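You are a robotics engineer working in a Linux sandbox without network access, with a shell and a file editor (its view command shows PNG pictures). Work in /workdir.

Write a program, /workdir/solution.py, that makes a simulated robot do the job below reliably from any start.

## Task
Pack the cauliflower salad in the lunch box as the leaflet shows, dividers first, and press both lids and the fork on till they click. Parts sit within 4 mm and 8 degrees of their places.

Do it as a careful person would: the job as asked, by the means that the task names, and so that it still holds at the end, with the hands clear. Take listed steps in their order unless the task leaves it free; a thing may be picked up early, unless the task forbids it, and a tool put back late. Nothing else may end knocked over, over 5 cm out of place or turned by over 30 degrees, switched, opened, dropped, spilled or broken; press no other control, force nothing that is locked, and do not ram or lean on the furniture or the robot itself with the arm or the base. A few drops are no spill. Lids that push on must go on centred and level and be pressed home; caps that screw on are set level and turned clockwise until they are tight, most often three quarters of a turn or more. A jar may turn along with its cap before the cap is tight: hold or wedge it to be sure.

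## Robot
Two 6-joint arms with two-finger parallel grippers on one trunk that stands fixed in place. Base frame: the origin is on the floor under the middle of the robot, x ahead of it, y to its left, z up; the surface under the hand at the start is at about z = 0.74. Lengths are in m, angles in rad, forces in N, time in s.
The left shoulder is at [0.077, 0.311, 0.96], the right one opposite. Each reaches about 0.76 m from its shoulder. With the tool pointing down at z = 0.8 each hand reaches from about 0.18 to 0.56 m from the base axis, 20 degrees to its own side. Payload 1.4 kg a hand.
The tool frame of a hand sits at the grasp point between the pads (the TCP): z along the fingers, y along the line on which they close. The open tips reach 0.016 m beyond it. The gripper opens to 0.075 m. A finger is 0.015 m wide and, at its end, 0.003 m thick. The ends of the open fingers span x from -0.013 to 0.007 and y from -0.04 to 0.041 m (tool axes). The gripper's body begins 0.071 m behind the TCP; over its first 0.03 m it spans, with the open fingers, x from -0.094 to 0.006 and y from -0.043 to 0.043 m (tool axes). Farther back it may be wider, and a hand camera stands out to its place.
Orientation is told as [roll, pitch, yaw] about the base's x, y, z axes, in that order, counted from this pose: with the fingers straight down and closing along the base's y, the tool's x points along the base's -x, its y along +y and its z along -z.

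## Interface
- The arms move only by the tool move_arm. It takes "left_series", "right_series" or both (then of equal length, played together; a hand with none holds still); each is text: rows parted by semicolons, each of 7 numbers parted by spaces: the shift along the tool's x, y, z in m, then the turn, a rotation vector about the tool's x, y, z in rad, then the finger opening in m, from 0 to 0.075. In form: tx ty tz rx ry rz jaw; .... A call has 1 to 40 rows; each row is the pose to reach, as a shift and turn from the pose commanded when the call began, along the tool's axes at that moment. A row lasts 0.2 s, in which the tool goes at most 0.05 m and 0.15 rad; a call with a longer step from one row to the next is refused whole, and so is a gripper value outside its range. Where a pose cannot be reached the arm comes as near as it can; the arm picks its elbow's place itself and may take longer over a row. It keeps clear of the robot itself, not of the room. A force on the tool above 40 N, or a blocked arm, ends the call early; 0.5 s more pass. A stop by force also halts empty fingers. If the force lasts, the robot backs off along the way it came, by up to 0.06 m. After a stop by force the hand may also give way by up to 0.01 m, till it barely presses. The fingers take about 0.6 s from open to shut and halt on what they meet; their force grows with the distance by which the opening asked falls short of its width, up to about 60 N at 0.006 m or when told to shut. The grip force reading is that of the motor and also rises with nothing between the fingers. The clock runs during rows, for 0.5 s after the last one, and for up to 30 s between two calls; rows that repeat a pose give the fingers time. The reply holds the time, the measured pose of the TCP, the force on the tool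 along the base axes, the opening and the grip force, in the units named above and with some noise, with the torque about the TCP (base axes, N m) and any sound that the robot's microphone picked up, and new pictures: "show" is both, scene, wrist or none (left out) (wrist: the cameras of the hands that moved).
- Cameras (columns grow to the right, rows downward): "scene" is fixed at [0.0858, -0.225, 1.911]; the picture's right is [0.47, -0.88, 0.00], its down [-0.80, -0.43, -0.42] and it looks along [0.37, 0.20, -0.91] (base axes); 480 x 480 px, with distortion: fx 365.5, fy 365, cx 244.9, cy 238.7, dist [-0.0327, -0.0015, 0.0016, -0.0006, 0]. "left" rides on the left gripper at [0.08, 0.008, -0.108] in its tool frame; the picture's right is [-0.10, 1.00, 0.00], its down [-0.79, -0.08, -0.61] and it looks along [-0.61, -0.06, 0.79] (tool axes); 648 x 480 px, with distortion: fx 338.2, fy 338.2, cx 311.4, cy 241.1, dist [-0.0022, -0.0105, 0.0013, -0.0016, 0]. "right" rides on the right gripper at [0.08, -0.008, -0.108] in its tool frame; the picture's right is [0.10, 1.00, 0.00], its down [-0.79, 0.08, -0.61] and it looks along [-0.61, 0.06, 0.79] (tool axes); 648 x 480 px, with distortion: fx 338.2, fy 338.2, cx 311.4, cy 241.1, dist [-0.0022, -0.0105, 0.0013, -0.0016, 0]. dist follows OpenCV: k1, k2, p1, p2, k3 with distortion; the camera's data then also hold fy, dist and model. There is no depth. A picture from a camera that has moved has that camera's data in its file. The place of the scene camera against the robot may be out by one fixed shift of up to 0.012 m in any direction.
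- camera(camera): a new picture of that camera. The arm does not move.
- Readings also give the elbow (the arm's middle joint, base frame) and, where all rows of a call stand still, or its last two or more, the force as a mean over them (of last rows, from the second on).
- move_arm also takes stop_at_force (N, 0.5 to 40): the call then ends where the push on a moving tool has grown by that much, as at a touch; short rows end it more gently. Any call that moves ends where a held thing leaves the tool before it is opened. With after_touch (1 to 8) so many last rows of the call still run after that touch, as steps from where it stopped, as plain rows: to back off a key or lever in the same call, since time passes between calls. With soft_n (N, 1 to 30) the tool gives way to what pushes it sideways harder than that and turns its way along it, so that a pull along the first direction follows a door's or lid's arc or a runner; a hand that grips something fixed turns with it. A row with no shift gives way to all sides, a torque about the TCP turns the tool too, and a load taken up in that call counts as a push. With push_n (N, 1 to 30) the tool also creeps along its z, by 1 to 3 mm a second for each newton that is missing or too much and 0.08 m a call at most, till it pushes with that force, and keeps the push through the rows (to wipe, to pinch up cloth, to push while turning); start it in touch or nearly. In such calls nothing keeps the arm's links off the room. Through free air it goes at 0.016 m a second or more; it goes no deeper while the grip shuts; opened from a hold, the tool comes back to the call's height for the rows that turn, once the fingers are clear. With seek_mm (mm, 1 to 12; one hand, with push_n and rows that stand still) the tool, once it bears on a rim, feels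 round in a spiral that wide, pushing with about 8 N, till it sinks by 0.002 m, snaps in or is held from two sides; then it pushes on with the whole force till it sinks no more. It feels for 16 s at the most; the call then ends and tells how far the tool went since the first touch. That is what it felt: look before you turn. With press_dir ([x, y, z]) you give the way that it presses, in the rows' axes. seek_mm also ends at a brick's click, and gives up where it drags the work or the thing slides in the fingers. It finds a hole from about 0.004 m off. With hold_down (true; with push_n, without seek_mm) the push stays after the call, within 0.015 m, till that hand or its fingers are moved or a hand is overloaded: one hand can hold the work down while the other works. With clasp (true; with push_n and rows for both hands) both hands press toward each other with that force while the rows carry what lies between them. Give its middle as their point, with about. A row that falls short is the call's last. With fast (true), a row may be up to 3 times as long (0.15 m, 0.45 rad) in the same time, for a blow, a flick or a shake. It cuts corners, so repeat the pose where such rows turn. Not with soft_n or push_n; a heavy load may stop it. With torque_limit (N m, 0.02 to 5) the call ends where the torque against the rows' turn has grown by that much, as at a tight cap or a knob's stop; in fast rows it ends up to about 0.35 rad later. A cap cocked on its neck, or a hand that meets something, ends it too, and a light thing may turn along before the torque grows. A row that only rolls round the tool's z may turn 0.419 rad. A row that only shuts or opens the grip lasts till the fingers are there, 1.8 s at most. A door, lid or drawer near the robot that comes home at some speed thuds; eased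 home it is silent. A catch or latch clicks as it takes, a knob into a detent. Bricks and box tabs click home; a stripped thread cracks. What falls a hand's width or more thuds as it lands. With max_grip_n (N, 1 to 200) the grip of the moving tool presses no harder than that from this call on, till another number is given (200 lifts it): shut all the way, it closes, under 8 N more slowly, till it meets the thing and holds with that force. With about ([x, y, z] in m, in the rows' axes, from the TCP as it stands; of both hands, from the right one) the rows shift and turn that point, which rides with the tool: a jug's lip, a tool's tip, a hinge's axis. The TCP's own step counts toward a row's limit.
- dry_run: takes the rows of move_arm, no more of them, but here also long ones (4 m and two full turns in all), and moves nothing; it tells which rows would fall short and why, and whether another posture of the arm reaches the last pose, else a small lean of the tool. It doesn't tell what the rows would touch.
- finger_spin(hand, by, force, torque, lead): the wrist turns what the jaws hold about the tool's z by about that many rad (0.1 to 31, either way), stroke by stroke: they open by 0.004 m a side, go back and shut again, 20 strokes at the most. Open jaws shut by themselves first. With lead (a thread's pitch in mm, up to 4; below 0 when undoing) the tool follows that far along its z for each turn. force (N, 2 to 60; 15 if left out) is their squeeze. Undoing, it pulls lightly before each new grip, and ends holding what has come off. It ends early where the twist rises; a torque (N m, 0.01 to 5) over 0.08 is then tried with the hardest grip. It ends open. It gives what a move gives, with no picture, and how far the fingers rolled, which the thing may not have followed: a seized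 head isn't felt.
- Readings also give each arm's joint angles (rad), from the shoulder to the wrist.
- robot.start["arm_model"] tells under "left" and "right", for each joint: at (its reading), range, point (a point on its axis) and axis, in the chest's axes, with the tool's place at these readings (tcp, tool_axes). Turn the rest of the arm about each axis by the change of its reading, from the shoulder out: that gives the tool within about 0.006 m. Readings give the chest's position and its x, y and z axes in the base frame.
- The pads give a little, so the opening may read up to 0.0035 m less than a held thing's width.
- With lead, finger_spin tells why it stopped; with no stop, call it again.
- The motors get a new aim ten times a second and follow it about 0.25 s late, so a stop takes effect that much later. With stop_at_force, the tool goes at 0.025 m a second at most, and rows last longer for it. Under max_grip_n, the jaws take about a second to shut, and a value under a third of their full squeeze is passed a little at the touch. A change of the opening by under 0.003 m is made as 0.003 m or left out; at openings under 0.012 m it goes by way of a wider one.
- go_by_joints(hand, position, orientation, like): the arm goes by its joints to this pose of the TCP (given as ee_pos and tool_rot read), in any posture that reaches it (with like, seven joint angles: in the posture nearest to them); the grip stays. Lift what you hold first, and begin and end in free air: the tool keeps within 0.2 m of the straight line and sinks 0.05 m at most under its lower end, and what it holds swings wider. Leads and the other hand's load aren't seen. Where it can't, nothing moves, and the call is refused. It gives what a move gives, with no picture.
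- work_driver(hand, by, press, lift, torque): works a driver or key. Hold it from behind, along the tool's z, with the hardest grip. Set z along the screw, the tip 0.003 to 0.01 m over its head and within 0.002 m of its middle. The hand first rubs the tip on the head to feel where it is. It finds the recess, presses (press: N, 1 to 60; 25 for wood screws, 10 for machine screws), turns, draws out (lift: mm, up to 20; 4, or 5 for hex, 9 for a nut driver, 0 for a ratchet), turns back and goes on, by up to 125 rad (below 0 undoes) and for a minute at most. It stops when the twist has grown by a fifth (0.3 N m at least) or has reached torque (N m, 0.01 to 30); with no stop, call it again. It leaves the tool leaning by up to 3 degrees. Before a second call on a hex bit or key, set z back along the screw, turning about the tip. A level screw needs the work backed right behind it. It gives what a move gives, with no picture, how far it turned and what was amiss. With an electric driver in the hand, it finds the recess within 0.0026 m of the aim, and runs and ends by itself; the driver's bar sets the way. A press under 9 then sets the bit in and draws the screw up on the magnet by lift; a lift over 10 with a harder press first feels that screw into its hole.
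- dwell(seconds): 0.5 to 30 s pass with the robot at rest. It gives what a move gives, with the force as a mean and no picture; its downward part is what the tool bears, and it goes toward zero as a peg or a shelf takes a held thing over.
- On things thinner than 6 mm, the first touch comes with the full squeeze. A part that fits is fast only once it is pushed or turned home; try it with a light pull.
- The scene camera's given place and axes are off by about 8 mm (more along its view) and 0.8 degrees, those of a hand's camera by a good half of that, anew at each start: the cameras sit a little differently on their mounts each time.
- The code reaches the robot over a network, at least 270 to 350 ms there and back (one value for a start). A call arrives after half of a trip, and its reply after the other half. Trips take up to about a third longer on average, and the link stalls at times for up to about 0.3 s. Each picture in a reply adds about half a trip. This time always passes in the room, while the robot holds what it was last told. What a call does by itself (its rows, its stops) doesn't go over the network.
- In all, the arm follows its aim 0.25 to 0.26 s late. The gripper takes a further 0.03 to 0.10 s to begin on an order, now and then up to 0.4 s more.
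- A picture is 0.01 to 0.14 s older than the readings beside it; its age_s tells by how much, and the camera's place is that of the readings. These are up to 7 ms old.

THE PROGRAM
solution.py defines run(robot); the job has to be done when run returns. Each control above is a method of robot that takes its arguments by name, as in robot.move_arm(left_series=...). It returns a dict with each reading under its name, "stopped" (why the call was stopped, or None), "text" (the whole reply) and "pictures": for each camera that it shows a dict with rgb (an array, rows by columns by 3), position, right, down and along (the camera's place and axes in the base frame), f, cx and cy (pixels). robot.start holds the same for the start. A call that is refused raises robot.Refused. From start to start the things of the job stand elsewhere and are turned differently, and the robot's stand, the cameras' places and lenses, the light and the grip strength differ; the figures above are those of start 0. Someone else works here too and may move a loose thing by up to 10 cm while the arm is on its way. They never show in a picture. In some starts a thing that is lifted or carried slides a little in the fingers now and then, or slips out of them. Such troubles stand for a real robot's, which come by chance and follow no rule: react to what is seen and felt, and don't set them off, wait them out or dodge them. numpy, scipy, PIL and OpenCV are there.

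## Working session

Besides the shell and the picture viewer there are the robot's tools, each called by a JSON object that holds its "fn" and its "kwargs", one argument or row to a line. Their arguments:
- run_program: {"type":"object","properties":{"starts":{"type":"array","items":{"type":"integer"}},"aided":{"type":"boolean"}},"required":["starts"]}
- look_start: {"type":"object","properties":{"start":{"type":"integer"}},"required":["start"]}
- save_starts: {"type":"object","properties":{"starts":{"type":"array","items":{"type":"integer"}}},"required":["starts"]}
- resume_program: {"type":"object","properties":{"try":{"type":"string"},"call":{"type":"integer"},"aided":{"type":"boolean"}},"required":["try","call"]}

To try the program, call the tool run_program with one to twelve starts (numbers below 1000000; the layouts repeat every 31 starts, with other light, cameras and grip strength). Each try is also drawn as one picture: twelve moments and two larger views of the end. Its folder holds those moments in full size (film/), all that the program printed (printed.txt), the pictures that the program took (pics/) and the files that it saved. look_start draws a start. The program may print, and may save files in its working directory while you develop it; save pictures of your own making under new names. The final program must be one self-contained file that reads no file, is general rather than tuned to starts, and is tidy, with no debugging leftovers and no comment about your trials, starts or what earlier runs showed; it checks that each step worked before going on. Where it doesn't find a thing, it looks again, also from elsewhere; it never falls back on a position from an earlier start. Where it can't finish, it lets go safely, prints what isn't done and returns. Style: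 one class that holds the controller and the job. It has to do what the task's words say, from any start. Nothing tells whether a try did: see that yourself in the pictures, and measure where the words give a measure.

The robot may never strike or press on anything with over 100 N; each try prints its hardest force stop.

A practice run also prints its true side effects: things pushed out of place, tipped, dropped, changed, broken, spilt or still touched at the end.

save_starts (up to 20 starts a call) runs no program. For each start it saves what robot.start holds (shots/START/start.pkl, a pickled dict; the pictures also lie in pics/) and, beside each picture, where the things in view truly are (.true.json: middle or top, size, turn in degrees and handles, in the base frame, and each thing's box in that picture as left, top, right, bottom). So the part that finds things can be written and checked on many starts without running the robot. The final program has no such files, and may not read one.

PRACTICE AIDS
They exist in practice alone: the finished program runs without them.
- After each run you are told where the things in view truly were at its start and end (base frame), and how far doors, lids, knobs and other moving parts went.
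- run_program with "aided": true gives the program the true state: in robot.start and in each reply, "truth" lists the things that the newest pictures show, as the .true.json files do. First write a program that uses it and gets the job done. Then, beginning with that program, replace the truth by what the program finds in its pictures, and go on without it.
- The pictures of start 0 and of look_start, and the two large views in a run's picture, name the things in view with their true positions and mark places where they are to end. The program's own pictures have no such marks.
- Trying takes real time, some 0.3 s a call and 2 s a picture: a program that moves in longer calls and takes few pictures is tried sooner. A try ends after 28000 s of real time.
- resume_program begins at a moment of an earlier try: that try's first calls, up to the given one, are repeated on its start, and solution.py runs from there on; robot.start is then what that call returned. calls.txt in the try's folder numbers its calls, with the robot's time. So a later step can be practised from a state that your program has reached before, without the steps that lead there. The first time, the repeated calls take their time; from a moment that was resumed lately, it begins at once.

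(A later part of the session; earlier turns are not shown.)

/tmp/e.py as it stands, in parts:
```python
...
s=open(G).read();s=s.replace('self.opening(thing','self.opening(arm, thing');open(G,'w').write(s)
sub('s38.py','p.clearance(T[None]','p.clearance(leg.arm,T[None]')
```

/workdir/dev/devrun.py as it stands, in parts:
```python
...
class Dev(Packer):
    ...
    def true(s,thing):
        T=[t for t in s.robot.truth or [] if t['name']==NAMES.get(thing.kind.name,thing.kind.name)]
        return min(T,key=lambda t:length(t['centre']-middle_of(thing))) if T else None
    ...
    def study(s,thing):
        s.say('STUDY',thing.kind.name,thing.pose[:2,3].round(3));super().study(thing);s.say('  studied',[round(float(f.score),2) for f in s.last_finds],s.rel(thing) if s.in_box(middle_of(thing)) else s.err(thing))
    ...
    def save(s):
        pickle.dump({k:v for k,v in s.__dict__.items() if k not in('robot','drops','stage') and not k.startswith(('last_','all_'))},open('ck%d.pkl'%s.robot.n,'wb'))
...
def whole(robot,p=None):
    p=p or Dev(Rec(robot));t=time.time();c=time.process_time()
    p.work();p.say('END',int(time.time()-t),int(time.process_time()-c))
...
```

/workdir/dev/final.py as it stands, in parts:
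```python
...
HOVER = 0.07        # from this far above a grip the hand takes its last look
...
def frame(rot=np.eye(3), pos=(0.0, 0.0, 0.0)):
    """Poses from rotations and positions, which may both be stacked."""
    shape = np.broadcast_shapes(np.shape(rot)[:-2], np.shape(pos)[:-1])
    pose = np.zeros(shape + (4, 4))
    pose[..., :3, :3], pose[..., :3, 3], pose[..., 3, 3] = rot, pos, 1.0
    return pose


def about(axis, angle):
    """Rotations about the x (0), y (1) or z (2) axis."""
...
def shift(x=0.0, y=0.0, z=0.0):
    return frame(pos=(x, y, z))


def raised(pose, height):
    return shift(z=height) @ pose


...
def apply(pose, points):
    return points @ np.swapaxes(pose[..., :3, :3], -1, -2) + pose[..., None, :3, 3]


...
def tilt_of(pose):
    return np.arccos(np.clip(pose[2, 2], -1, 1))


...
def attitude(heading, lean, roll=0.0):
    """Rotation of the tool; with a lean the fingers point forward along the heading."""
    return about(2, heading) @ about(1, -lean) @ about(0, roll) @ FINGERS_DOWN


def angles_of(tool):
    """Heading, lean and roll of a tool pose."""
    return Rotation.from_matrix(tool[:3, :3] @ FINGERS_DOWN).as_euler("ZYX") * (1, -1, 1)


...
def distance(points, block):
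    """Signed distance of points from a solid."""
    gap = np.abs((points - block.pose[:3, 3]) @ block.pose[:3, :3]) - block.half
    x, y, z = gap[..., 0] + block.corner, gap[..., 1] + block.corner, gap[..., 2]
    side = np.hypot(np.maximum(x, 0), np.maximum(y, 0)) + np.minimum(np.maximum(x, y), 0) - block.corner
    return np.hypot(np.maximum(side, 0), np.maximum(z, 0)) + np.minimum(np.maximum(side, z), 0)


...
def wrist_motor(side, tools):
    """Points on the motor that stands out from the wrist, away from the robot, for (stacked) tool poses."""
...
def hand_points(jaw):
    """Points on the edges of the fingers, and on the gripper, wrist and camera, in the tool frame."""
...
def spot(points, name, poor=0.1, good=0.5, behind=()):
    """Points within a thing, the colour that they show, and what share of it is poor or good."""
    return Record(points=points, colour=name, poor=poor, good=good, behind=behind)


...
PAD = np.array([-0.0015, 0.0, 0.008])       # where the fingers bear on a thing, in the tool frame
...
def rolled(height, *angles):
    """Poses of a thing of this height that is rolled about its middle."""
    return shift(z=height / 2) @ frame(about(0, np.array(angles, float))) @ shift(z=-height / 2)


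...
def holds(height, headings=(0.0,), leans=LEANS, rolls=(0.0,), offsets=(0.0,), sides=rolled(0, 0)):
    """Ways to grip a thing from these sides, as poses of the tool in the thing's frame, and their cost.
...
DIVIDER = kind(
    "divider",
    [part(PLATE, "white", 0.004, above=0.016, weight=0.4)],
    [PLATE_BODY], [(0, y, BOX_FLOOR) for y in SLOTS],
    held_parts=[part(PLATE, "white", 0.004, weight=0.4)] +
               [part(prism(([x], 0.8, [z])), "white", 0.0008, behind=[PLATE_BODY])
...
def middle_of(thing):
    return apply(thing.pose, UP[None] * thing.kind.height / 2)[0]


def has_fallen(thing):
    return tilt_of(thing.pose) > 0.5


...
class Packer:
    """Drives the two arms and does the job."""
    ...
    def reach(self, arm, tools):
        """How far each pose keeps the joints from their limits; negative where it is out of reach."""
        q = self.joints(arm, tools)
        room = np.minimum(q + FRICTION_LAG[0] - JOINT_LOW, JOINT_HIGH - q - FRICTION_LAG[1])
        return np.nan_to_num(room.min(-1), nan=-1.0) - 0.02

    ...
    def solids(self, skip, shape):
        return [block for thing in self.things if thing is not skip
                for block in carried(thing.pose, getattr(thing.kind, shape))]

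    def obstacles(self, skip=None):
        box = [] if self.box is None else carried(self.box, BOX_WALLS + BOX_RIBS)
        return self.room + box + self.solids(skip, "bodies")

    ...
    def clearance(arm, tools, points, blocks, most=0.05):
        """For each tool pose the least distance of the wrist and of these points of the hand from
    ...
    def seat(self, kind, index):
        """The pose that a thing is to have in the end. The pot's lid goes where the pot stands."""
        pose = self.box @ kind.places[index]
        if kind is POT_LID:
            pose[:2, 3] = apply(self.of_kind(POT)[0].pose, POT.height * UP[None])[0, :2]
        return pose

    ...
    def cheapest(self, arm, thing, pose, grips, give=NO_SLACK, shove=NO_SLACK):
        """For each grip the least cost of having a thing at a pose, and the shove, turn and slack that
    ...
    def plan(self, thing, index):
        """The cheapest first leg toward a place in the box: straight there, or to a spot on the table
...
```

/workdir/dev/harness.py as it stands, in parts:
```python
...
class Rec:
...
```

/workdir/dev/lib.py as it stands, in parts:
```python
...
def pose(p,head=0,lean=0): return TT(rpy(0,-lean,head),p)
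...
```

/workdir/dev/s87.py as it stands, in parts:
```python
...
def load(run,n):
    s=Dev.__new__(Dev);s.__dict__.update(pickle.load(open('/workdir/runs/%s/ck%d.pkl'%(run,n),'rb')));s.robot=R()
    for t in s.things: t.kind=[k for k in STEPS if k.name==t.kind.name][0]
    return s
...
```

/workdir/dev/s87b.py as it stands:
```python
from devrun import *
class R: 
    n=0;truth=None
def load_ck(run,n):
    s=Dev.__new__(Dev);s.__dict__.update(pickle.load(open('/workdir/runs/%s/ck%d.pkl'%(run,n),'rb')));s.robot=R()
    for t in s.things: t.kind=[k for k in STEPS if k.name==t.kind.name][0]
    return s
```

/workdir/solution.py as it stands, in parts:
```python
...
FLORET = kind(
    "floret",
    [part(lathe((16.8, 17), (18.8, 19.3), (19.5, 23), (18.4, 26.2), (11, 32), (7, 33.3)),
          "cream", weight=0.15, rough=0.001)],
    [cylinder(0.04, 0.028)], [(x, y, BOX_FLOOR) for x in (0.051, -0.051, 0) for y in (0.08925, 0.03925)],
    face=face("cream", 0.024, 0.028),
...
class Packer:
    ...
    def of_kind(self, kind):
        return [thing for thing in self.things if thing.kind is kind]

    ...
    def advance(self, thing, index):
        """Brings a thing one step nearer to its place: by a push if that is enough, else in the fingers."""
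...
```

```bash
cd /workdir/dev; cat > sol_far.py <<'E'
import sys; sys.path.insert(0,'/workdir/dev')
from devrun import *
class Far(Dev):
    """Practice only: the survey, then the floret nearest to the wall."""
    def next_move(s,kind):
        s.save();return max(s.of_kind(kind),key=lambda t:t.pose[0,3]*(t.place is None)),0
    def pack(s,kind):
        if kind is not FLORET: return
        for _ in range(N):
            own=s.of_kind(kind)
            if any(t.place is not None for t in own): break
            d=[t for t in own if not t.sure and getattr(t,'mine',False)]
            if d: s.study(d[0]);continue
            t=next((t for t in own if getattr(t,'mine',False)),None) or s.next_move(kind)[0]
            t.mine=True;s.save()
            if not t.sure: continue
            s.advance(t,0)
    def review(s): pass
N=4
def run(robot): whole(robot,Far(Rec(robot)))
E
cp sol_far.py ../solution.py
```

```text
(no output)
```

{"fn": "run_program", "kwargs": {
  "starts": [25,29],
  "aided": true
}}

```text
start 25: the program ran to its end; ended at 261 s after 86 calls; force stops 0; side effects: none; picture: runs/060_start25/film.png
truly, at the start (base frame, m): lunch box middle [0.497, -0.033, 0.765], turned -95.0 degrees; divider middle [0.362, -0.254, 0.767], turned -104.0 degrees; divider middle [0.405, -0.264, 0.767], turned -104.0 degrees; raw floret middle [0.337, 0.463, 0.757], turned -131.0 degrees; raw floret middle [0.681, 0.245, 0.756], turned 103.0 degrees; raw floret middle [0.623, 0.471, 0.757], turned -18.0 degrees; raw floret middle [0.454, 0.287, 0.765], turned -1.0 degrees; raw floret middle [0.548, 0.307, 0.765], turned 98.0 degrees; raw floret middle [0.627, 0.39, 0.765], turned -135.0 degrees; cucumber chunk middle [0.406, 0.363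, 0.752], turned -62.0 degrees; cucumber chunk middle [0.443, 0.211, 0.76], turned 41.0 degrees; cucumber chunk middle [0.481, 0.137, 0.752], turned -109.0 degrees; sweet corn cup middle [0.358, 0.204, 0.759], turned -136.0 degrees; dressing pot middle [0.325, 0.294, 0.758], turned -105.0 degrees; dressing pot lid middle [0.412, 0.474, 0.746], turned -8.0 degrees; lunch box lid middle [0.564, -0.389, 0.754], turned 94.0 degrees
truly, at the end (base frame, m): lunch box middle [0.497, -0.033, 0.765], turned -95.0 degrees; divider middle [0.362, -0.254, 0.767], turned -104.0 degrees; divider middle [0.405, -0.264, 0.767], turned -104.0 degrees; raw floret middle [0.337, 0.463, 0.757], turned -131.0 degrees; raw floret middle [0.681, 0.245, 0.756], turned 103.0 degrees; raw floret middle [0.623, 0.471, 0.757], turned -18.0 degrees; raw floret middle [0.454, 0.287, 0.765], turned -1.0 degrees; raw floret middle [0.548, 0.307, 0.765], turned 98.0 degrees; raw floret middle [0.627, 0.39, 0.765], turned -135.0 degrees; cucumber chunk middle [0.406, 0.363, 0.752], turned -62.0 degrees; cucumber chunk middle [0.443, 0.211, 0.76], turned 41.0 degrees; cucumber chunk middle [0.481, 0.137, 0.752], turned -109.0 degrees; sweet corn cup middle [0.358, 0.204, 0.759], turned -136.0 degrees; dressing pot middle [0.325, 0.294, 0.758], turned -105.0 degrees; dressing pot lid middle [0.412, 0.474, 0.746], turned -8.0 degrees; lunch box lid middle [0.564, -0.389, 0.754], turned 94.0 degrees
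53 SURVEY
72   missing [] unsure ['floret']
72 NO PLAN floret [0.678 0.246 0.739] 0.0
72 STUDY floret [0.678 0.246]
79   studied [0.65, 0.45, 0.54, 0.72, 0.49, 0.21, 0.24, 0.44, 0.35, 0.27, 0.32] e[-3.5, 2.1, 0.5] t68/63
79 NO PLAN floret [0.662 0.246 0.75 ] 68.2
79 STUDY floret [0.662 0.246]
85   studied [0.65, 0.73, 0.45, 0.58, 0.72, 0.5, 0.21, 0.24, 0.42, 0.33, 0.25, 0.33] e[-2.0, 1.8, -0.2] t69/63
Not done: divider, floret, cucumber chunk, corn cup, dressing pot, dressing pot lid, lunch box lid, fork
86 END 191 22

start 29: the program ran to its end; ended at 247 s after 86 calls; force stops 0; side effects: none; picture: runs/060_start29/film.png
truly, at the start (base frame, m): lunch box middle [0.394, 0.036, 0.765], turned -90.0 degrees; divider middle [0.278, -0.219, 0.767], turned -95.0 degrees; divider middle [0.322, -0.223, 0.767], turned -95.0 degrees; raw floret middle [0.257, 0.405, 0.757], turned -15.0 degrees; raw floret middle [0.402, 0.346, 0.765], turned 83.0 degrees; raw floret middle [0.524, 0.433, 0.765], turned 4.0 degrees; raw floret middle [0.435, 0.276, 0.765], turned 136.0 degrees; raw floret middle [0.277, 0.255, 0.757], turned 77.0 degrees; raw floret middle [0.578, 0.304, 0.759], turned 172.0 degrees; cucumber chunk middle [0.538, 0.531, 0.752], turned -60.0 degrees; cucumber chunk middle [0.284, 0.489, 0.752], turned 52.0 degrees; cucumber chunk middle [0.359, 0.275, 0.76], turned -41.0 degrees; sweet corn cup middle [0.238, 0.146, 0.759], turned -174.0 degrees; dressing pot middle [0.343, 0.205, 0.758], turned -1.0 degrees; dressing pot lid middle [0.37, 0.527, 0.746], turned -137.0 degrees; lunch box lid middle [0.466, -0.339, 0.754], turned -83.0 degrees
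truly, at the end (base frame, m): lunch box middle [0.394, 0.036, 0.765], turned -90.0 degrees; divider middle [0.278, -0.219, 0.767], turned -95.0 degrees; divider middle [0.322, -0.223, 0.767], turned -95.0 degrees; raw floret middle [0.257, 0.405, 0.757], turned -15.0 degrees; raw floret middle [0.402, 0.346, 0.765], turned 83.0 degrees; raw floret middle [0.524, 0.433, 0.765], turned 4.0 degrees; raw floret middle [0.435, 0.276, 0.765], turned 136.0 degrees; raw floret middle [0.277, 0.255, 0.757], turned 77.0 degrees; raw floret middle [0.578, 0.304, 0.759], turned 172.0 degrees; cucumber chunk middle [0.538, 0.531, 0.752], turned -60.0 degrees; cucumber chunk middle [0.284, 0.489, 0.752], turned 52.0 degrees; cucumber chunk middle [0.359, 0.275, 0.76], turned -41.0 degrees; sweet corn cup middle [0.238, 0.146, 0.759], turned -174.0 degrees; dressing pot middle [0.343, 0.205, 0.758], turned -1.0 degrees; dressing pot lid middle [0.37, 0.527, 0.746], turned -137.0 degrees; lunch box lid middle [0.466, -0.339, 0.754], turned -83.0 degrees
53 SURVEY
72   missing [] unsure ['fork', 'floret', 'floret']
72 NO PLAN floret [0.577 0.304 0.739] 0.0
72 STUDY floret [0.577 0.304]
79   studied [0.73, 0.14, 0.7, 0.58, 0.37, 0.21, 0.25, 0.37, 0.28, 0.23, 0.4] e[-1.4, -0.3, -2.9] t0/29
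79 NO PLAN floret [0.577 0.304 0.739] 0.0
79 STUDY floret [0.577 0.304]
85   studied [0.72, 0.13, 0.69, 0.58, 0.27, 0.18, 0.24, 0.27, 0.29, 0.22, 0.45] e[-0.5, -0.1, -2.8] t0/29
Not done: divider, floret, cucumber chunk, corn cup, dressing pot, dressing pot lid, lunch box lid, fork
86 END 183 21
```

```bash
cd /workdir/dev; cp final_v1.py ../solution.py; ls ../runs/060_start25 ../runs/060_start29; cat src/a_base.py | sed -n 1,260p
```

```text
../runs/060_start25:
calls.txt
ck72.pkl
ck79.pkl
film
film.png
log.pkl
pics
printed.txt
solution.py
views.pkl

../runs/060_start29:
calls.txt
ck72.pkl
ck79.pkl
film
film.png
log.pkl
pics
printed.txt
solution.py
views.pkl
"""Packs the cauliflower salad into the lunch box as the leaflet shows.

The arms are soft and their readings are off, so the program first calibrates each arm and hand
camera on the lunch box. It then finds every part in the hand cameras' pictures, plans grips that
are clear of the surroundings, and checks each step by picture, by feel or by its click.

Lengths are in m and angles in rad. A pose is a 4 x 4 matrix; the origin of a thing is the middle
of its underside. The box's x axis points to its far wall, its y axis away from the cup rings.
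"""
from types import SimpleNamespace as Record

import cv2
import numpy as np
from scipy.optimize import least_squares
from scipy.spatial.transform import Rotation

TABLE = 0.74
UP = np.array([0.0, 0.0, 1.0])
OPEN = 0.075
RELAY = 1.5         # the planner's cost of setting a thing down on its way
HOVER = 0.07        # from this far above a grip the hand takes its last look


# ---------------------------------------------------------------------------------- geometry

def frame(rot=np.eye(3), pos=(0.0, 0.0, 0.0)):
    """Poses from rotations and positions, which may both be stacked."""
    shape = np.broadcast_shapes(np.shape(rot)[:-2], np.shape(pos)[:-1])
    pose = np.zeros(shape + (4, 4))
    pose[..., :3, :3], pose[..., :3, 3], pose[..., 3, 3] = rot, pos, 1.0
    return pose


def about(axis, angle):
    """Rotations about the x (0), y (1) or z (2) axis."""
    i, j = (axis + 1) % 3, (axis + 2) % 3
    rot = np.zeros(np.shape(angle) + (3, 3))
    rot[..., axis, axis] = 1.0
    rot[..., i, i] = rot[..., j, j] = np.cos(angle)
    rot[..., j, i], rot[..., i, j] = np.sin(angle), -np.sin(angle)
    return rot


def level(x, y, z, yaw=0.0):
    return frame(about(2, yaw), (x, y, z))


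def shift(x=0.0, y=0.0, z=0.0):
    return frame(pos=(x, y, z))


def raised(pose, height):
    return shift(z=height) @ pose


def inverse(pose):
    return np.linalg.inv(pose)


def apply(pose, points):
    return points @ np.swapaxes(pose[..., :3, :3], -1, -2) + pose[..., None, :3, 3]


def moved(pose, step):
    """The pose shifted by step[:3] and turned about its own origin by the vector step[3:]."""
    return frame(Rotation.from_rotvec(step[3:]).as_matrix() @ pose[:3, :3], pose[:3, 3] + step[:3])


def offset(pose, origin):
    """The step that takes origin to pose: the inverse of moved."""
    turn = Rotation.from_matrix(pose[..., :3, :3] @ np.swapaxes(origin[..., :3, :3], -1, -2))
    return np.concatenate([pose[..., :3, 3] - origin[..., :3, 3], turn.as_rotvec()], -1)


def length(vectors):
    return np.linalg.norm(vectors, axis=-1)


def unit(vectors):
    return vectors / (length(vectors)[..., None] + 1e-12)


def yaw_of(pose):
    return np.arctan2(pose[1, 0], pose[0, 0])


def tilt_of(pose):
    return np.arccos(np.clip(pose[2, 2], -1, 1))


def grid(*axes):
    """All combinations of the values, one to a row."""
    return np.stack(np.meshgrid(*axes, indexing="ij"), -1).reshape(-1, len(axes)).astype(float)


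FINGERS_DOWN = np.diag([-1.0, 1.0, -1.0])


def attitude(heading, lean, roll=0.0):
    """Rotation of the tool; with a lean the fingers point forward along the heading."""
    return about(2, heading) @ about(1, -lean) @ about(0, roll) @ FINGERS_DOWN


def angles_of(tool):
    """Heading, lean and roll of a tool pose."""
    return Rotation.from_matrix(tool[:3, :3] @ FINGERS_DOWN).as_euler("ZYX") * (1, -1, 1)


def eased(steps):
    """The shares of a way of so many full steps, from a gentle start to a gentle end."""
    count = int(1.25 * steps) + 1
    speed = np.minimum(np.minimum(np.arange(count), np.arange(count)[::-1]) + 0.7, 1 + count / 6)
    return np.cumsum(speed)[:, None] / speed.sum()


def paced(step):
    """The stages of a change of the joints at a slow and even pace."""
    count = int(np.abs(step).max() / 0.014) + 1
    return step * np.arange(1, count + 1)[:, None] / count


def line(start, end, step=0.02, turn=0.08):
    """Tool poses from start (left out) to end. A change of heading alone keeps a load level."""
    a, b = angles_of(start), angles_of(end)
    way = end[:3, 3] - start[:3, 3]
    share = eased(max(length(way) / step, length(b - a) / turn))
    return frame(attitude(*(a + share * (b - a)).T), start[:3, 3] + share * way)


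def solid(pose, size, corner=0.0):
    """An obstacle on this pose: a block, or an upright cylinder if the corners have a radius."""
    half = np.array(size) / 2
    return Record(pose=pose @ shift(z=half[2]), half=half, corner=corner)


def carried(pose, blocks):
    """Solids that are given in the frame of a pose, in the base frame."""
    return [Record(pose=pose @ block.pose, half=block.half, corner=block.corner) for block in blocks]


def thickened(blocks, point):
    """The solids with each thin wall made thick on the side away from a point, so that a finger
    there cannot seem to reach through it."""
    grown = []
    for block in blocks:
        more = 0.007 * (block.half < 0.002) * (1, 1, 0)
        away = np.sign((block.pose[:3, 3] - point) @ block.pose[:3, :3])
        grown.append(Record(pose=block.pose @ frame(pos=more * away), half=block.half + more, corner=block.corner))
    return grown


def distance(points, block):
    """Signed distance of points from a solid."""
    gap = np.abs((points - block.pose[:3, 3]) @ block.pose[:3, :3]) - block.half
    x, y, z = gap[..., 0] + block.corner, gap[..., 1] + block.corner, gap[..., 2]
    side = np.hypot(np.maximum(x, 0), np.maximum(y, 0)) + np.minimum(np.maximum(x, y), 0) - block.corner
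    return np.hypot(np.maximum(side, 0), np.maximum(z, 0)) + np.minimum(np.maximum(side, z), 0)


def nearest(points, blocks, most):
    """The distance of points from the nearest of the solids, as far as it is less than most."""
    least = np.full(points.shape[:-1], float(most))
    low, high = points.reshape(-1, 3).min(0, initial=9), points.reshape(-1, 3).max(0, initial=-9)
    for block in blocks:
        middle, extent = block.pose[:3, 3], np.abs(block.pose[:3, :3]) @ block.half + most
        if (middle + extent > low).all() and (middle - extent < high).all():
            near = np.abs(points[..., 2] - middle[2]) < extent[2]
            near &= np.abs(points[..., 1] - middle[1]) < extent[1]
            near &= np.abs(points[..., 0] - middle[0]) < extent[0]
            least[near] = np.minimum(least[near], distance(points[near], block))
    return least


def blocked(eye, points, block):
    """Whether the solid lies on the line of sight to each point, and not merely right at the point."""
    start = (eye - block.pose[:3, 3]) @ block.pose[:3, :3]
    way = (points - eye) @ block.pose[:3, :3] + 1e-12
    a, b = (-block.half - start) / way, (block.half - 0.001 * UP - start) / way
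    enter, leave = np.minimum(a, b).max(-1), np.maximum(a, b).min(-1)
    if block.corner:
        pace = length(way[:, :2])
        closest = -(way[:, :2] @ start[:2]) / pace ** 2
        miss = length(start[:2] + closest[:, None] * way[:, :2])
        chord = np.sqrt(np.maximum(block.corner ** 2 - miss ** 2, 0)) / pace
        enter, leave = np.maximum(enter, closest - chord), np.minimum(leave, closest + chord)
    return (enter < leave) & (enter > 0) & (enter < 1 - 0.004 / length(way))


# ---------------------------------------------------------------------------------- the arm

SHOULDER = {"left": np.array([0.06, 0.3, 0.96]), "right": np.array([0.06, -0.3, 0.96])}
UPPER_ARM, FOREARM, WRIST = 0.264, np.array([0.245, 0.0, 0.06]), 0.074
TCP_IN_WRIST = np.array([0.1663, 0.0, -0.044])
TOOL_IN_WRIST = np.array([[0.0, 0.0, 1.0], [0.0, 1.0, 0.0], [-1.0, 0.0, 0.0]])
LINKS = ((2, (0, 0, 0)), (1, (0.02, 0, 0)), (1, (0, 0, UPPER_ARM)), (1, FOREARM), (2, (WRIST, 0, 0)), (0, (0, 0, 0)))
JOINT_LOW = np.array([-2.58, -1.535, -1.03, -1.535, -1.535, -2.059])
JOINT_HIGH = np.array([2.58, 2.059, 1.48, 1.535, 1.535, 2.059])
MIDDLE = np.array([0.0, 0.24, 0.2, 1.13, 0.0, 0.0])
BACKLASH = np.radians([0.155, 0.07, 0.0, 0.08, 0.13, 0.08])
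# How far a joint's command must lead it before it moves down (first row) or up.
FRICTION_LAG = np.array([[-9, -35, -19, -21, -18, -15], [9, 25, 13, 21, 18, 15]]) / 1000
JOINT_STIFFNESS = np.array([80.0, 80.0, 80.0, 10.0, 10.0, 10.0])


def chain(side, q):
    """Tool pose, points on the joints' axes and those axes, for (stacked) joint angles."""
    rot, pos, points, axes = np.eye(3), SHOULDER[side] + 0 * q[..., :3], [], []
    for joint, (axis, link) in enumerate(LINKS):
        pos = pos + rot @ np.array(link)
        rot = rot @ about(axis, q[..., joint])
        points.append(pos)
        axes.append(rot[..., axis])
    return frame(rot @ TOOL_IN_WRIST, pos + rot @ TCP_IN_WRIST), np.stack(points, -2), np.stack(axes, -2)


def forward(side, q):
    return chain(side, q)[0]


def jacobian(side, q, point=None):
    """Motion of a point that rides with the tool (the TCP if none is given) per joint."""
    tool, points, axes = chain(side, q)
    return np.vstack([np.cross(axes, (tool[:3, 3] if point is None else point) - points).T, axes.T])


def backward(side, tool):
    """Joint angles for (stacked) tool poses; NaN where the arm is too short."""
    rot = tool[..., :3, :3] @ TOOL_IN_WRIST.T
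    wrist = tool[..., :3, 3] - rot @ TCP_IN_WRIST - SHOULDER[side]
    swing = np.arctan2(wrist[..., 1], wrist[..., 0])
    rot = about(2, -swing) @ rot
    pitch = np.arctan2(-rot[..., 2, 0], rot[..., 0, 0])
    x = length(wrist[..., :2]) - 0.02 - WRIST * np.cos(pitch)
    z = wrist[..., 2] + WRIST * np.sin(pitch)
    fore = length(FOREARM)
    cosine = (x * x + z * z - UPPER_ARM ** 2 - fore ** 2) / (2 * UPPER_ARM * fore)
    bend = np.arccos(np.where(np.abs(cosine) < 1, cosine, np.nan))
    lift = np.arctan2(x, z) - np.arctan2(fore * np.sin(bend), UPPER_ARM + fore * np.cos(bend))
    elbow = bend - np.arctan2(FOREARM[0], FOREARM[2])
    return np.stack([swing, lift, elbow, pitch - lift - elbow, np.arcsin(np.clip(rot[..., 1, 0], -1, 1)),
                     np.arctan2(-rot[..., 1, 2], rot[..., 1, 1])], -1)


def read_joints(side, reply):
    """Joint angles from a reply, sharpened by the more finely told pose of the tool."""
    a, sign = reply[side + "_joint angles"], 1 if side == "right" else -1
    q = np.array([sign * a[0], a[1], a[3] - np.pi / 2, a[4], sign * (np.pi / 2 - a[5]), sign * a[6]])
    roll, pitch, yaw = reply[side + "_tool_rot"]
    told = frame(attitude(yaw, -pitch, roll), reply[side + "_ee_pos"])
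    weight = np.repeat([10.0, 1.7], 3)
    rows = np.vstack([jacobian(side, q) * weight[:, None], np.eye(6)])
    return q + np.linalg.lstsq(rows, np.r_[offset(told, forward(side, q)) * weight, np.zeros(6)], rcond=None)[0]


def joint_errors(errors, q):
    """True less read joint angles: zero offsets, and sag under the weight of the links."""
    fore = np.cos(q[..., 1] + q[..., 2] - 0.24)
    hand = np.cos(q[..., 1] + q[..., 2] + q[..., 3])
    load = np.zeros(np.shape(q))
    load[..., 3] = 1.35 * hand
```

```bash
cd /workdir/dev; python - <<'E'
import json,glob
for s in (25,29):
    for t in json.load(open(f'../shots/{s}/pics/000_scene.true.json')) if True else []:
        if isinstance(t,str): print(t);continue
        if 'floret' in t['name']: print(s,{k:v for k,v in t.items() if k not in('box',)})
E
```

```text
time_s
things
time_s
things
```

```bash
cd /workdir/dev; sed -n 260,340p src/a_base.py; cat > s190.py <<'E'
import json,glob,numpy as np
rows=[]
for s in range(30):
    T={}
    for f in glob.glob(f'../shots/{s}/pics/*.true.json'):
        for t in json.load(open(f))['things']: T[(t['name'],tuple(np.round(t['centre'],3)))]=t
    odd=[(t['name'],np.round(t['centre'],3).tolist(),t.get('tilt')) for t in T.values() if t.get('tilt',0)>3]
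    print(s,len(T),odd)
print(t)
E
python s190.py
```

```text
    load[..., 3] = 1.35 * hand
    load[..., 2] = load[..., 3] + 5.1 * fore
    load[..., 1] = load[..., 2] + 8.2 * np.sin(q[..., 1])
    return errors[:6] + np.r_[0, errors[17:20], 0, 0] * load


def stand_error(side, errors):
    """The shift and tilt of the arm's foot, given that the TCP is read about right in a middle posture."""
    foot = shift(*SHOULDER[side])
    drift = forward(side, MIDDLE + joint_errors(errors, MIDDLE))[:3, 3] - forward(side, MIDDLE)[:3, 3]
    return moved(foot, np.r_[errors[6:9] - drift, errors[9:11], 0]) @ inverse(foot)


def true_tool(side, errors, q):
    return stand_error(side, errors) @ forward(side, q + joint_errors(errors, q))


def true_mount(mount, errors):
    return moved(mount, errors[11:17])


# Errors of an arm: 6 joint zeros, shift (3) and tilt (2) of its foot, camera mount (6), sag (3).
USUAL_ERRORS = np.r_[np.zeros(17), 0.0008, 0.0, 0.009]
ERROR_SPREAD = np.r_[0.015, 0.015, 0.015, 0.04, 0.04, 0.06, [0.003] * 3, [0.01] * 2,
                     [0.006] * 3, [0.008] * 3, 0.001, 0.001, 0.004]
FINGERTIP = np.array([0.0065, 0.0015, 0.015])       # the corner that the camera sees, from the pad


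def wrist_motor(side, tools):
    """Points on the motor that stands out from the wrist, away from the robot, for (stacked) tool poses."""
    wrist = apply(tools, -TCP_IN_WRIST[None] @ TOOL_IN_WRIST)
    across = unit(np.cross(UP, wrist - SHOULDER[side]))
    axis = unit(np.cross(tools[..., None, :3, 2], across))
    along, around = grid([0.055, 0.091], np.arange(8) * np.pi / 4).T[..., None]
    return wrist + along * axis + 0.031 * (np.cos(around) * across + np.sin(around) * np.cross(axis, across))


def finger(jaw, z):
    """The four corners of a finger's cross-section at each z of the tool frame, in mm."""
    back = np.interp(-z, [-16, 7, 27, 37, 49], [-5, -26, -43, -58, -90])
    thick = np.interp(-z, [-16, 10, 19, 31, 50], [3, 7.5, 11, 16, 25])
    return np.stack([np.c_[x, 500 * jaw + y, z] for x in (0 * z + 7, back) for y in (0 * z, thick)], 1)


def hand_points(jaw):
    """Points on the edges of the fingers, and on the gripper, wrist and camera, in the tool frame."""
    edges = finger(jaw, np.r_[np.arange(16, -50, -3.5), -56]).reshape(-1, 3)
    around = np.linspace(0, 2 * np.pi, 10, endpoint=False)
    rest = [grid([-94, 6], np.linspace(-1, 1, 9) * max(43, 500 * jaw + 15), [-56, -86]),
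            grid(np.linspace(-80, -8, 6), [-43, 43], [-56, -86]),
            (80, 0, -108) + grid([-22, 0, 22], [-26, 0, 26], [-1, 25]) @ about(1, -0.66) * (1, 1, -1)]
    rest += [np.c_[-44 + r * np.cos(around), r * np.sin(around), 0 * around + h]
             for r, h in ((30, -125), (42, -170), (48, -240))]
    return np.vstack([edges, edges * (1, -1, 1)] + rest) / 1000

0 16 [('cucumber chunk', [0.668, 0.284, 0.759], 22)]
1 16 []
2 16 [('raw floret', [0.414, 0.418, 0.756], 63)]
3 16 []
4 16 [('cucumber chunk', [0.363, 0.391, 0.756], 12)]
5 16 []
6 16 [('cucumber chunk', [0.677, 0.253, 0.758], 9)]
7 16 []
8 16 []
9 16 []
10 16 [('raw floret', [0.416, 0.228, 0.755], 66)]
11 16 []
12 16 []
13 16 []
14 16 []
15 16 []
16 16 [('cucumber chunk', [0.515, 0.409, 0.756], 13)]
17 16 [('cucumber chunk', [0.619, 0.436, 0.757], 14)]
18 16 []
19 16 []
20 16 [('cucumber chunk', [0.676, 0.217, 0.757], 15)]
21 16 [('cucumber chunk', [0.369, 0.272, 0.757], 14)]
22 16 []
23 16 []
24 16 []
25 16 [('raw floret', [0.681, 0.245, 0.756], 63)]
26 16 []
27 16 []
28 16 [('cucumber chunk', [0.673, 0.351, 0.757], 17)]
29 16 [('raw floret', [0.578, 0.304, 0.759], 29)]
{'name': 'lunch box lid', 'centre': [0.466, -0.339, 0.754], 'size': [0.244, 0.17, 0.029], 'yaw': -83.0, 'tilt': 0, 'foot_top_z': [0.74, 0.769], 'box': [-37, 267, -6, 312]}
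```

```bash
cd /workdir/dev; cat > s191.py <<'E'
from s135 import *
import time
for run in ('060_start25','060_start29'):
    s=load_ck(run,79);s.say=lambda *a:0
    t=[t for t in s.things if getattr(t,'mine',False)][0]
    print(run,'board',s.board[:3,3],'middle',middle_of(t),'axis',t.pose[:3,2])
    old=FLORET.holds,FLORET.fallen_holds
    poses=[t.pose]
    if '29' in run: poses.append(frame(about(1,.506),(0.570,.304,.7444)))
    else: poses.append(frame(about(1,1.1),(0.681,.245,.756))@shift(z=-.0167))
    for pose in poses:
      t.pose=pose
      for top,side in ((0.92,2),(1.2,2.3),(1.4,2.7),(1.6,3.1)):
        FLORET.holds=holds(0.022,leans=np.arange(-.39,top,.13),rolls=(0,-.1,.1,-.2,.2,-.45,.45))
        FLORET.fallen_holds=holds(0.022,(np.pi/2,),(0.,),(0,-.2,.2,-.45,.45),sides=rolled(.044,*np.arange(-side,side+.01,.133)))
        t0=time.time();leg=Packer.plan(s,t,0)
        if leg:
            tool=t.pose@leg.turn@leg.hold
            print('  tilt',dg(tilt_of(t.pose)),top,side,'cost %.1f'%leg.cost,leg.arm.side,'att',dg(angles_of(tool)),'free',mm(s.clearance(leg.arm,tool[None],hand_points(.044),s.obstacles(t),.02)),'reach',s.reach(leg.arm,tool).round(2),None if leg.spot is None else leg.spot[:3,3],'%.1fs'%(time.time()-t0))
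        else: print('  tilt',dg(tilt_of(t.pose)),top,side,None)
    FLORET.holds,FLORET.fallen_holds=old
E
OMP_NUM_THREADS=1 python s191.py
```

```text
060_start25 board [0.5481 0.3082 0.74  ] middle [0.6775 0.2471 0.7565] axis [0.9263 0.0613 0.3718]
  tilt 68.2 0.92 2 None
  tilt 68.2 1.2 2.3 None
  tilt 68.2 1.4 2.7 None
  tilt 68.2 1.6 3.1 None
  tilt 63.0 0.92 2 None
  tilt 63.0 1.2 2.3 None
  tilt 63.0 1.4 2.7 None
  tilt 63.0 1.6 3.1 None
060_start29 board [0.4482 0.3567 0.74  ] middle [0.5766 0.3037 0.7561] axis [ 0. -0.  1.]
  tilt 0.0 0.92 2 None
  tilt 0.0 1.2 2.3 None
  tilt 0.0 1.4 2.7 None
  tilt 0.0 1.6 3.1 None
  tilt 29.0 0.92 2 None
  tilt 29.0 1.2 2.3 None
  tilt 29.0 1.4 2.7 None
  tilt 29.0 1.6 3.1 None
```

```bash
cd /workdir/dev; cat > s192.py <<'E'
from s135 import *
for run in ('060_start25','060_start29'):
    s=load_ck(run,79);s.say=lambda *a:0
    t=[t for t in s.things if getattr(t,'mine',False)][0];arm=s.left
    m=middle_of(t)+(0.003,0,0.004)
    names=['body0','body1','board','leaflet','wall']
    print(run,m,len(s.room))
    for heading in (0,-0.26,-0.52,0.26):
      for lean in np.arange(0.7,1.6,0.13):
        rot=attitude(heading,lean);tool=frame(rot,m-rot@PAD)
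        pts=hand_points(.044)
        o=[]
        for nm,b in zip(names[2:],s.room[2:]):
            d=distance(apply(tool,pts),b);dm=distance(wrist_motor('left',tool[None])[0],b)
            o.append('%s %.0f@%s m%.0f'%(nm,d.min()*1e3,np.round(pts[d.argmin()]*1e3).astype(int).tolist(),dm.min()*1e3))
        others=s.clearance(arm,tool[None],pts,s.solids(t,'bodies'),.03)
        print('  h%.2f l%.2f'%(heading,lean),'reach %.2f %.2f'%(s.reach(arm,tool),s.reach(arm,raised(tool,HOVER))),*o,'things',mm(others))
E
OMP_NUM_THREADS=1 python s192.py
```

```text
060_start25 [0.6805 0.2471 0.7605] 5
  h0.00 l0.70 reach 0.44 0.36 board 12@[7, -27, 6] m185 leaflet 16@[-90, -47, -56] m25 wall -13@[-94, 43, -56] m7 things [8.9]
  h0.00 l0.83 reach 0.69 0.64 board 9@[97, -26, -94] m181 leaflet 16@[-90, -47, -56] m26 wall 1@[-85, 46, -47] m33 things [8.8]
  h0.00 l0.96 reach 0.86 0.85 board 2@[97, -26, -94] m174 leaflet 16@[-90, -47, -56] m35 wall 8@[-5, 25, 16] m58 things [-6.9]
  h0.00 l1.09 reach 0.94 1.00 board -2@[79, -26, -107] m165 leaflet 16@[-90, -47, -56] m48 wall 8@[-5, 25, 16] m82 things [-28.2]
  h0.00 l1.22 reach 0.69 0.85 board -3@[62, -26, -121] m153 leaflet 16@[-90, -47, -56] m65 wall 8@[-5, 25, 16] m106 things [-48.7]
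  h0.00 l1.35 reach 0.45 0.60 board 7@[7, -29, -5] m139 leaflet 16@[-90, -47, -56] m83 wall 8@[-5, 25, 16] m128 things [-68.2]
  h0.00 l1.48 reach 0.24 0.36 board 6@[7, 22, -8] m123 leaflet 16@[-90, -47, -56] m96 wall 8@[-5, 25, 16] m148 things [-86.2]
  h-0.26 l0.70 reach 0.43 0.34 board 7@[7, -26, 12] m184 leaflet 11@[-90, -47, -56] m48 wall -23@[-94, 43, -56] m4 things [-4.3]
  h-0.26 l0.83 reach 0.67 0.63 board 7@[7, -26, 9] m181 leaflet 14@[-90, -47, -56] m54 wall -10@[-85, 46, -47] m29 things [-13.3]
  h-0.26 l0.96 reach 0.85 0.83 board 2@[97, -26, -94] m174 leaflet 18@[-90, -47, -56] m64 wall 2@[-5, 25, 16] m53 things [-17.0]
  h-0.26 l1.09 reach 0.95 0.99 board -2@[79, -26, -107] m165 leaflet 21@[-85, -46, -47] m78 wall 2@[-5, 25, 16] m77 things [-28.2]
  h-0.26 l1.22 reach 0.70 0.86 board -3@[62, -26, -121] m153 leaflet 25@[-85, -46, -47] m91 wall 2@[-5, 25, 16] m100 things [-48.7]
  h-0.26 l1.35 reach 0.47 0.61 board 6@[7, -27, 2] m139 leaflet 28@[-85, -46, -47] m105 wall 2@[-5, 25, 16] m121 things [-68.2]
  h-0.26 l1.48 reach 0.25 0.37 board 5@[7, -28, -2] m122 leaflet 31@[-85, -46, -47] m116 wall 2@[-5, 25, 16] m141 things [-86.2]
  h-0.52 l0.70 reach 0.32 0.21 board 3@[7, -25, 16] m181 leaflet 9@[-90, -47, -56] m70 wall -30@[-85, 46, -47] m-6 things [-4.3]
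  h-0.52 l0.83 reach 0.57 0.52 board 4@[7, -26, 12] m177 leaflet 16@[-85, -46, -47] m81 wall -19@[-85, 46, -47] m16 things [-10.3]
  h-0.52 l0.96 reach 0.75 0.73 board 2@[97, -26, -94] m170 leaflet 22@[-85, -46, -47] m91 wall -8@[-85, 46, -47] m38 things [-10.1]
  h-0.52 l1.09 reach 0.88 0.89 board -2@[79, -26, -107] m162 leaflet 28@[-85, -46, -47] m104 wall -3@[-5, 25, 16] m60 things [-28.2]
  h-0.52 l1.22 reach 0.82 0.97 board -3@[62, -26, -121] m150 leaflet 35@[-85, -46, -47] m118 wall -3@[-5, 25, 16] m81 things [-48.7]
  h-0.52 l1.35 reach 0.57 0.70 board 5@[7, -26, 9] m137 leaflet 37@[-5, -25, 16] m132 wall -3@[-5, 25, 16] m103 things [-68.2]
  h-0.52 l1.48 reach 0.33 0.45 board 4@[7, -27, 6] m122 leaflet 37@[-5, -25, 16] m141 wall -3@[-5, 25, 16] m123 things [-86.2]
  h0.26 l0.70 reach 0.37 0.27 board 7@[7, 26, 12] m182 leaflet 4@[6, -43, -86] m2 wall -23@[-94, -43, -56] m4 things [8.9]
  h0.26 l0.83 reach 0.62 0.57 board 7@[7, 26, 9] m179 leaflet 2@[6, -43, -86] m-0 wall -10@[-85, -46, -47] m28 things [8.8]
  h0.26 l0.96 reach 0.79 0.77 board 2@[97, 0, -94] m172 leaflet 1@[6, -43, -86] m5 wall 2@[-5, -25, 16] m52 things [-6.9]
  h0.26 l1.09 reach 0.92 0.93 board -2@[79, 0, -107] m163 leaflet 1@[-8, -43, -86] m22 wall 2@[-5, -25, 16] m76 things [-28.2]
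  h0.26 l1.22 reach 0.77 0.92 board -3@[62, 0, -121] m152 leaflet 1@[7, -47, -56] m39 wall 2@[-5, -25, 16] m99 things [-48.7]
  h0.26 l1.35 reach 0.53 0.67 board 6@[7, 27, 2] m138 leaflet 1@[7, -47, -56] m57 wall 2@[-5, -25, 16] m121 things [-68.2]
  h0.26 l1.48 reach 0.30 0.42 board 5@[7, 28, -2] m122 leaflet 1@[7, -47, -56] m72 wall 2@[-5, -25, 16] m142 things [-86.2]
060_start29 [0.5796 0.3037 0.7601] 5
  h0.00 l0.70 reach 1.21 1.17 board 11@[7, 26, 9] m185 leaflet 24@[7, -47, -56] m41 wall -12@[-94, -43, -56] m8 things [-4.6]
  h0.00 l0.83 reach 1.07 1.10 board 8@[97, -26, -94] m181 leaflet 24@[7, -47, -56] m41 wall 2@[-85, -46, -47] m33 things [-13.1]
  h0.00 l0.96 reach 0.82 0.96 board 2@[97, -26, -94] m174 leaflet 24@[7, -47, -56] m49 wall 9@[-5, -25, 16] m58 things [-16.8]
  h0.00 l1.09 reach 0.55 0.78 board -2@[79, -26, -107] m165 leaflet 24@[7, -47, -56] m59 wall 9@[-5, -25, 16] m83 things [-28.6]
  h0.00 l1.22 reach 0.29 0.51 board -3@[62, -26, -121] m153 leaflet 24@[7, -47, -56] m72 wall 9@[-5, -25, 16] m106 things [-49.1]
  h0.00 l1.35 reach 0.03 0.24 board 7@[7, 29, -5] m139 leaflet 24@[7, -47, -56] m88 wall 9@[-5, -25, 16] m128 things [-68.5]
  h0.00 l1.48 reach -0.21 -0.03 board 5@[7, 29, -5] m122 leaflet 24@[7, -47, -56] m99 wall 9@[-5, -25, 16] m148 things [-86.5]
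  h-0.26 l0.70 reach 1.20 1.14 board 6@[7, -26, 12] m183 leaflet 19@[-90, -47, -56] m63 wall -22@[-94, 43, -56] m4 things [1.1]
  h-0.26 l0.83 reach 1.10 1.14 board 7@[7, -26, 9] m179 leaflet 23@[-90, -47, -56] m70 wall -9@[-85, 46, -47] m29 things [-6.7]
  h-0.26 l0.96 reach 0.87 1.00 board 2@[97, -26, -94] m173 leaflet 26@[-90, -47, -56] m78 wall 3@[-5, 25, 16] m53 things [-7.3]
  h-0.26 l1.09 reach 0.61 0.84 board -2@[79, -26, -107] m163 leaflet 30@[-85, -46, -47] m90 wall 3@[-5, 25, 16] m77 things [-28.6]
  h-0.26 l1.22 reach 0.34 0.56 board -3@[62, -26, -121] m152 leaflet 33@[-85, -46, -47] m103 wall 3@[-5, 25, 16] m100 things [-49.1]
  h-0.26 l1.35 reach 0.08 0.28 board 5@[7, -27, 2] m138 leaflet 36@[-85, -46, -47] m115 wall 3@[-5, 25, 16] m122 things [-68.5]
  h-0.26 l1.48 reach -0.17 0.01 board 5@[7, -22, -2] m122 leaflet 39@[-85, -46, -47] m124 wall 3@[-5, 25, 16] m142 things [-86.5]
  h-0.52 l0.70 reach 1.12 1.06 board 2@[7, -25, 16] m179 leaflet 17@[-90, -47, -56] m84 wall -30@[-85, 46, -47] m-5 things [5.2]
  h-0.52 l0.83 reach 1.06 1.06 board 3@[7, -26, 12] m174 leaflet 24@[-85, -46, -47] m95 wall -19@[-85, 46, -47] m16 things [3.2]
  h-0.52 l0.96 reach 0.99 0.99 board 2@[97, -26, -94] m167 leaflet 30@[-85, -46, -47] m106 wall -7@[-85, 46, -47] m38 things [-7.3]
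  h-0.52 l1.09 reach 0.78 0.92 board -2@[79, -26, -107] m159 leaflet 37@[-85, -46, -47] m118 wall -2@[-5, 25, 16] m59 things [-28.6]
  h-0.52 l1.22 reach 0.51 0.72 board -3@[62, -26, -121] m148 leaflet 43@[-85, -46, -47] m129 wall -2@[-5, 25, 16] m81 things [-49.1]
  h-0.52 l1.35 reach 0.23 0.43 board 4@[7, -26, 9] m135 leaflet 45@[-5, -25, 16] m140 wall -2@[-5, 25, 16] m102 things [-68.5]
  h-0.52 l1.48 reach -0.04 0.12 board 4@[7, -27, 6] m121 leaflet 46@[-5, -25, 16] m149 wall -2@[-5, 25, 16] m124 things [-86.5]
  h0.26 l0.70 reach 1.20 1.14 board 6@[7, 26, 12] m183 leaflet 13@[6, -43, -86] m17 wall -22@[-94, -43, -56] m4 things [-4.6]
  h0.26 l0.83 reach 1.09 1.13 board 6@[7, 26, 9] m179 leaflet 11@[6, -43, -86] m11 wall -9@[-85, -46, -47] m29 things [-11.4]
  h0.26 l0.96 reach 0.87 0.99 board 2@[97, -26, -94] m173 leaflet 9@[6, -43, -86] m15 wall 3@[-5, -25, 16] m53 things [-11.0]
  h0.26 l1.09 reach 0.60 0.83 board -2@[79, -26, -107] m164 leaflet 9@[6, -43, -86] m28 wall 3@[-5, -25, 16] m77 things [-28.6]
  h0.26 l1.22 reach 0.33 0.56 board -3@[62, 0, -121] m152 leaflet 9@[-8, -43, -86] m46 wall 3@[-5, -25, 16] m100 things [-49.1]
  h0.26 l1.35 reach 0.07 0.28 board 5@[7, 27, 2] m138 leaflet 9@[6, -43, -86] m62 wall 3@[-5, -25, 16] m122 things [-68.5]
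  h0.26 l1.48 reach -0.17 0.01 board 5@[7, 22, -2] m122 leaflet 8@[6, -43, -86] m75 wall 3@[-5, -25, 16] m142 things [-86.5]
```

```bash
cd /workdir/dev; cat > s191.py <<'E'
from s135 import *
import time
for run in ('060_start25','060_start29'):
    s=load_ck(run,79);s.say=lambda *a:0
    t=[t for t in s.things if getattr(t,'mine',False)][0]
    for i,o in enumerate([o for o in s.of_kind(FLORET) if o is not t]): o.pose=s.seat(FLORET,i);o.place=i
    for i,o in enumerate(s.of_kind(DIVIDER)): o.pose=s.seat(DIVIDER,i);o.place=i
    print(run,'board',s.board[:3,3],'middle',middle_of(t),'axis',t.pose[:3,2])
    old=FLORET.holds,FLORET.fallen_holds
    poses=[t.pose]
    if '29' in run: poses.append(frame(about(1,.506),(0.570,.304,.7444)))
    else: poses.append(frame(about(1,1.1),(0.681,.245,.756))@shift(z=-.0167))
    for pose in poses:
      t.pose=pose
      for top,side,step in ((0.92,2,.13),(1.2,2.3,.13),(1.2,2.3,.065),(1.2,2.3,.0325)):
        FLORET.holds=holds(0.022,leans=np.arange(-.39,top,step),rolls=(0,-.1,.1,-.2,.2,-.45,.45))
        FLORET.fallen_holds=holds(0.022,(np.pi/2,),(0.,),(0,-.2,.2,-.45,.45),sides=rolled(.044,*np.arange(-side,side+.01,step*1.025)))
        t0=time.time();leg=Packer.plan(s,t,5)
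        ways=FLORET.fallen_holds if has_fallen(t) else FLORET.holds
        take=s.cheapest(s.left,t,t.pose,ways.poses)[0]
        if leg:
            tool=t.pose@leg.turn@leg.hold
            print('  tilt',dg(tilt_of(t.pose)),top,side,'cost %.1f'%leg.cost,leg.arm.side,'att',dg(angles_of(tool)),'free',mm(s.clearance(leg.arm,tool[None],hand_points(.044),s.obstacles(t),.02)),'reach',s.reach(leg.arm,tool).round(2),None if leg.spot is None else leg.spot[:3,3],'%.1fs'%(time.time()-t0))
        else: print('  tilt',dg(tilt_of(t.pose)),top,side,None,'takes',np.isfinite(take).sum(),take.min())
    FLORET.holds,FLORET.fallen_holds=old
E
OMP_NUM_THREADS=1 python s191.py
```

```text
060_start25 board [0.5481 0.3082 0.74  ] middle [0.6775 0.2471 0.7565] axis [0.9263 0.0613 0.3718]
  tilt 68.2 0.92 2 None takes 0 inf
  tilt 68.2 1.2 2.3 None takes 0 inf
  tilt 68.2 1.2 2.3 None takes 0 inf
  tilt 68.2 1.2 2.3 None takes 0 inf
  tilt 63.0 0.92 2 None takes 0 inf
  tilt 63.0 1.2 2.3 None takes 0 inf
  tilt 63.0 1.2 2.3 None takes 0 inf
  tilt 63.0 1.2 2.3 None takes 0 inf
060_start29 board [0.4482 0.3567 0.74  ] middle [0.5766 0.3037 0.7561] axis [ 0. -0.  1.]
  tilt 0.0 0.92 2 None takes 0 inf
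  tilt 0.0 1.2 2.3 None takes 0 inf
  tilt 0.0 1.2 2.3 cost 3.9 left att [-0.0, 48.4, 0.0] free [3.5] reach 1.02 [ 0.3472 -0.16    0.74  ] 5.8s
  tilt 0.0 1.2 2.3 cost 3.9 left att [-0.0, 48.4, 0.0] free [3.5] reach 1.02 [ 0.3472 -0.16    0.74  ] 11.3s
  tilt 29.0 0.92 2 None takes 0 inf
  tilt 29.0 1.2 2.3 None takes 0 inf
  tilt 29.0 1.2 2.3 cost 19.2 left att [-0.0, 49.2, -0.0] free [0.8] reach 1.04 [0.4072 0.2    0.74  ] 8.1s
  tilt 29.0 1.2 2.3 cost 19.2 left att [-0.0, 49.2, -0.0] free [0.8] reach 1.04 [0.4072 0.2    0.74  ] 15.5s
```

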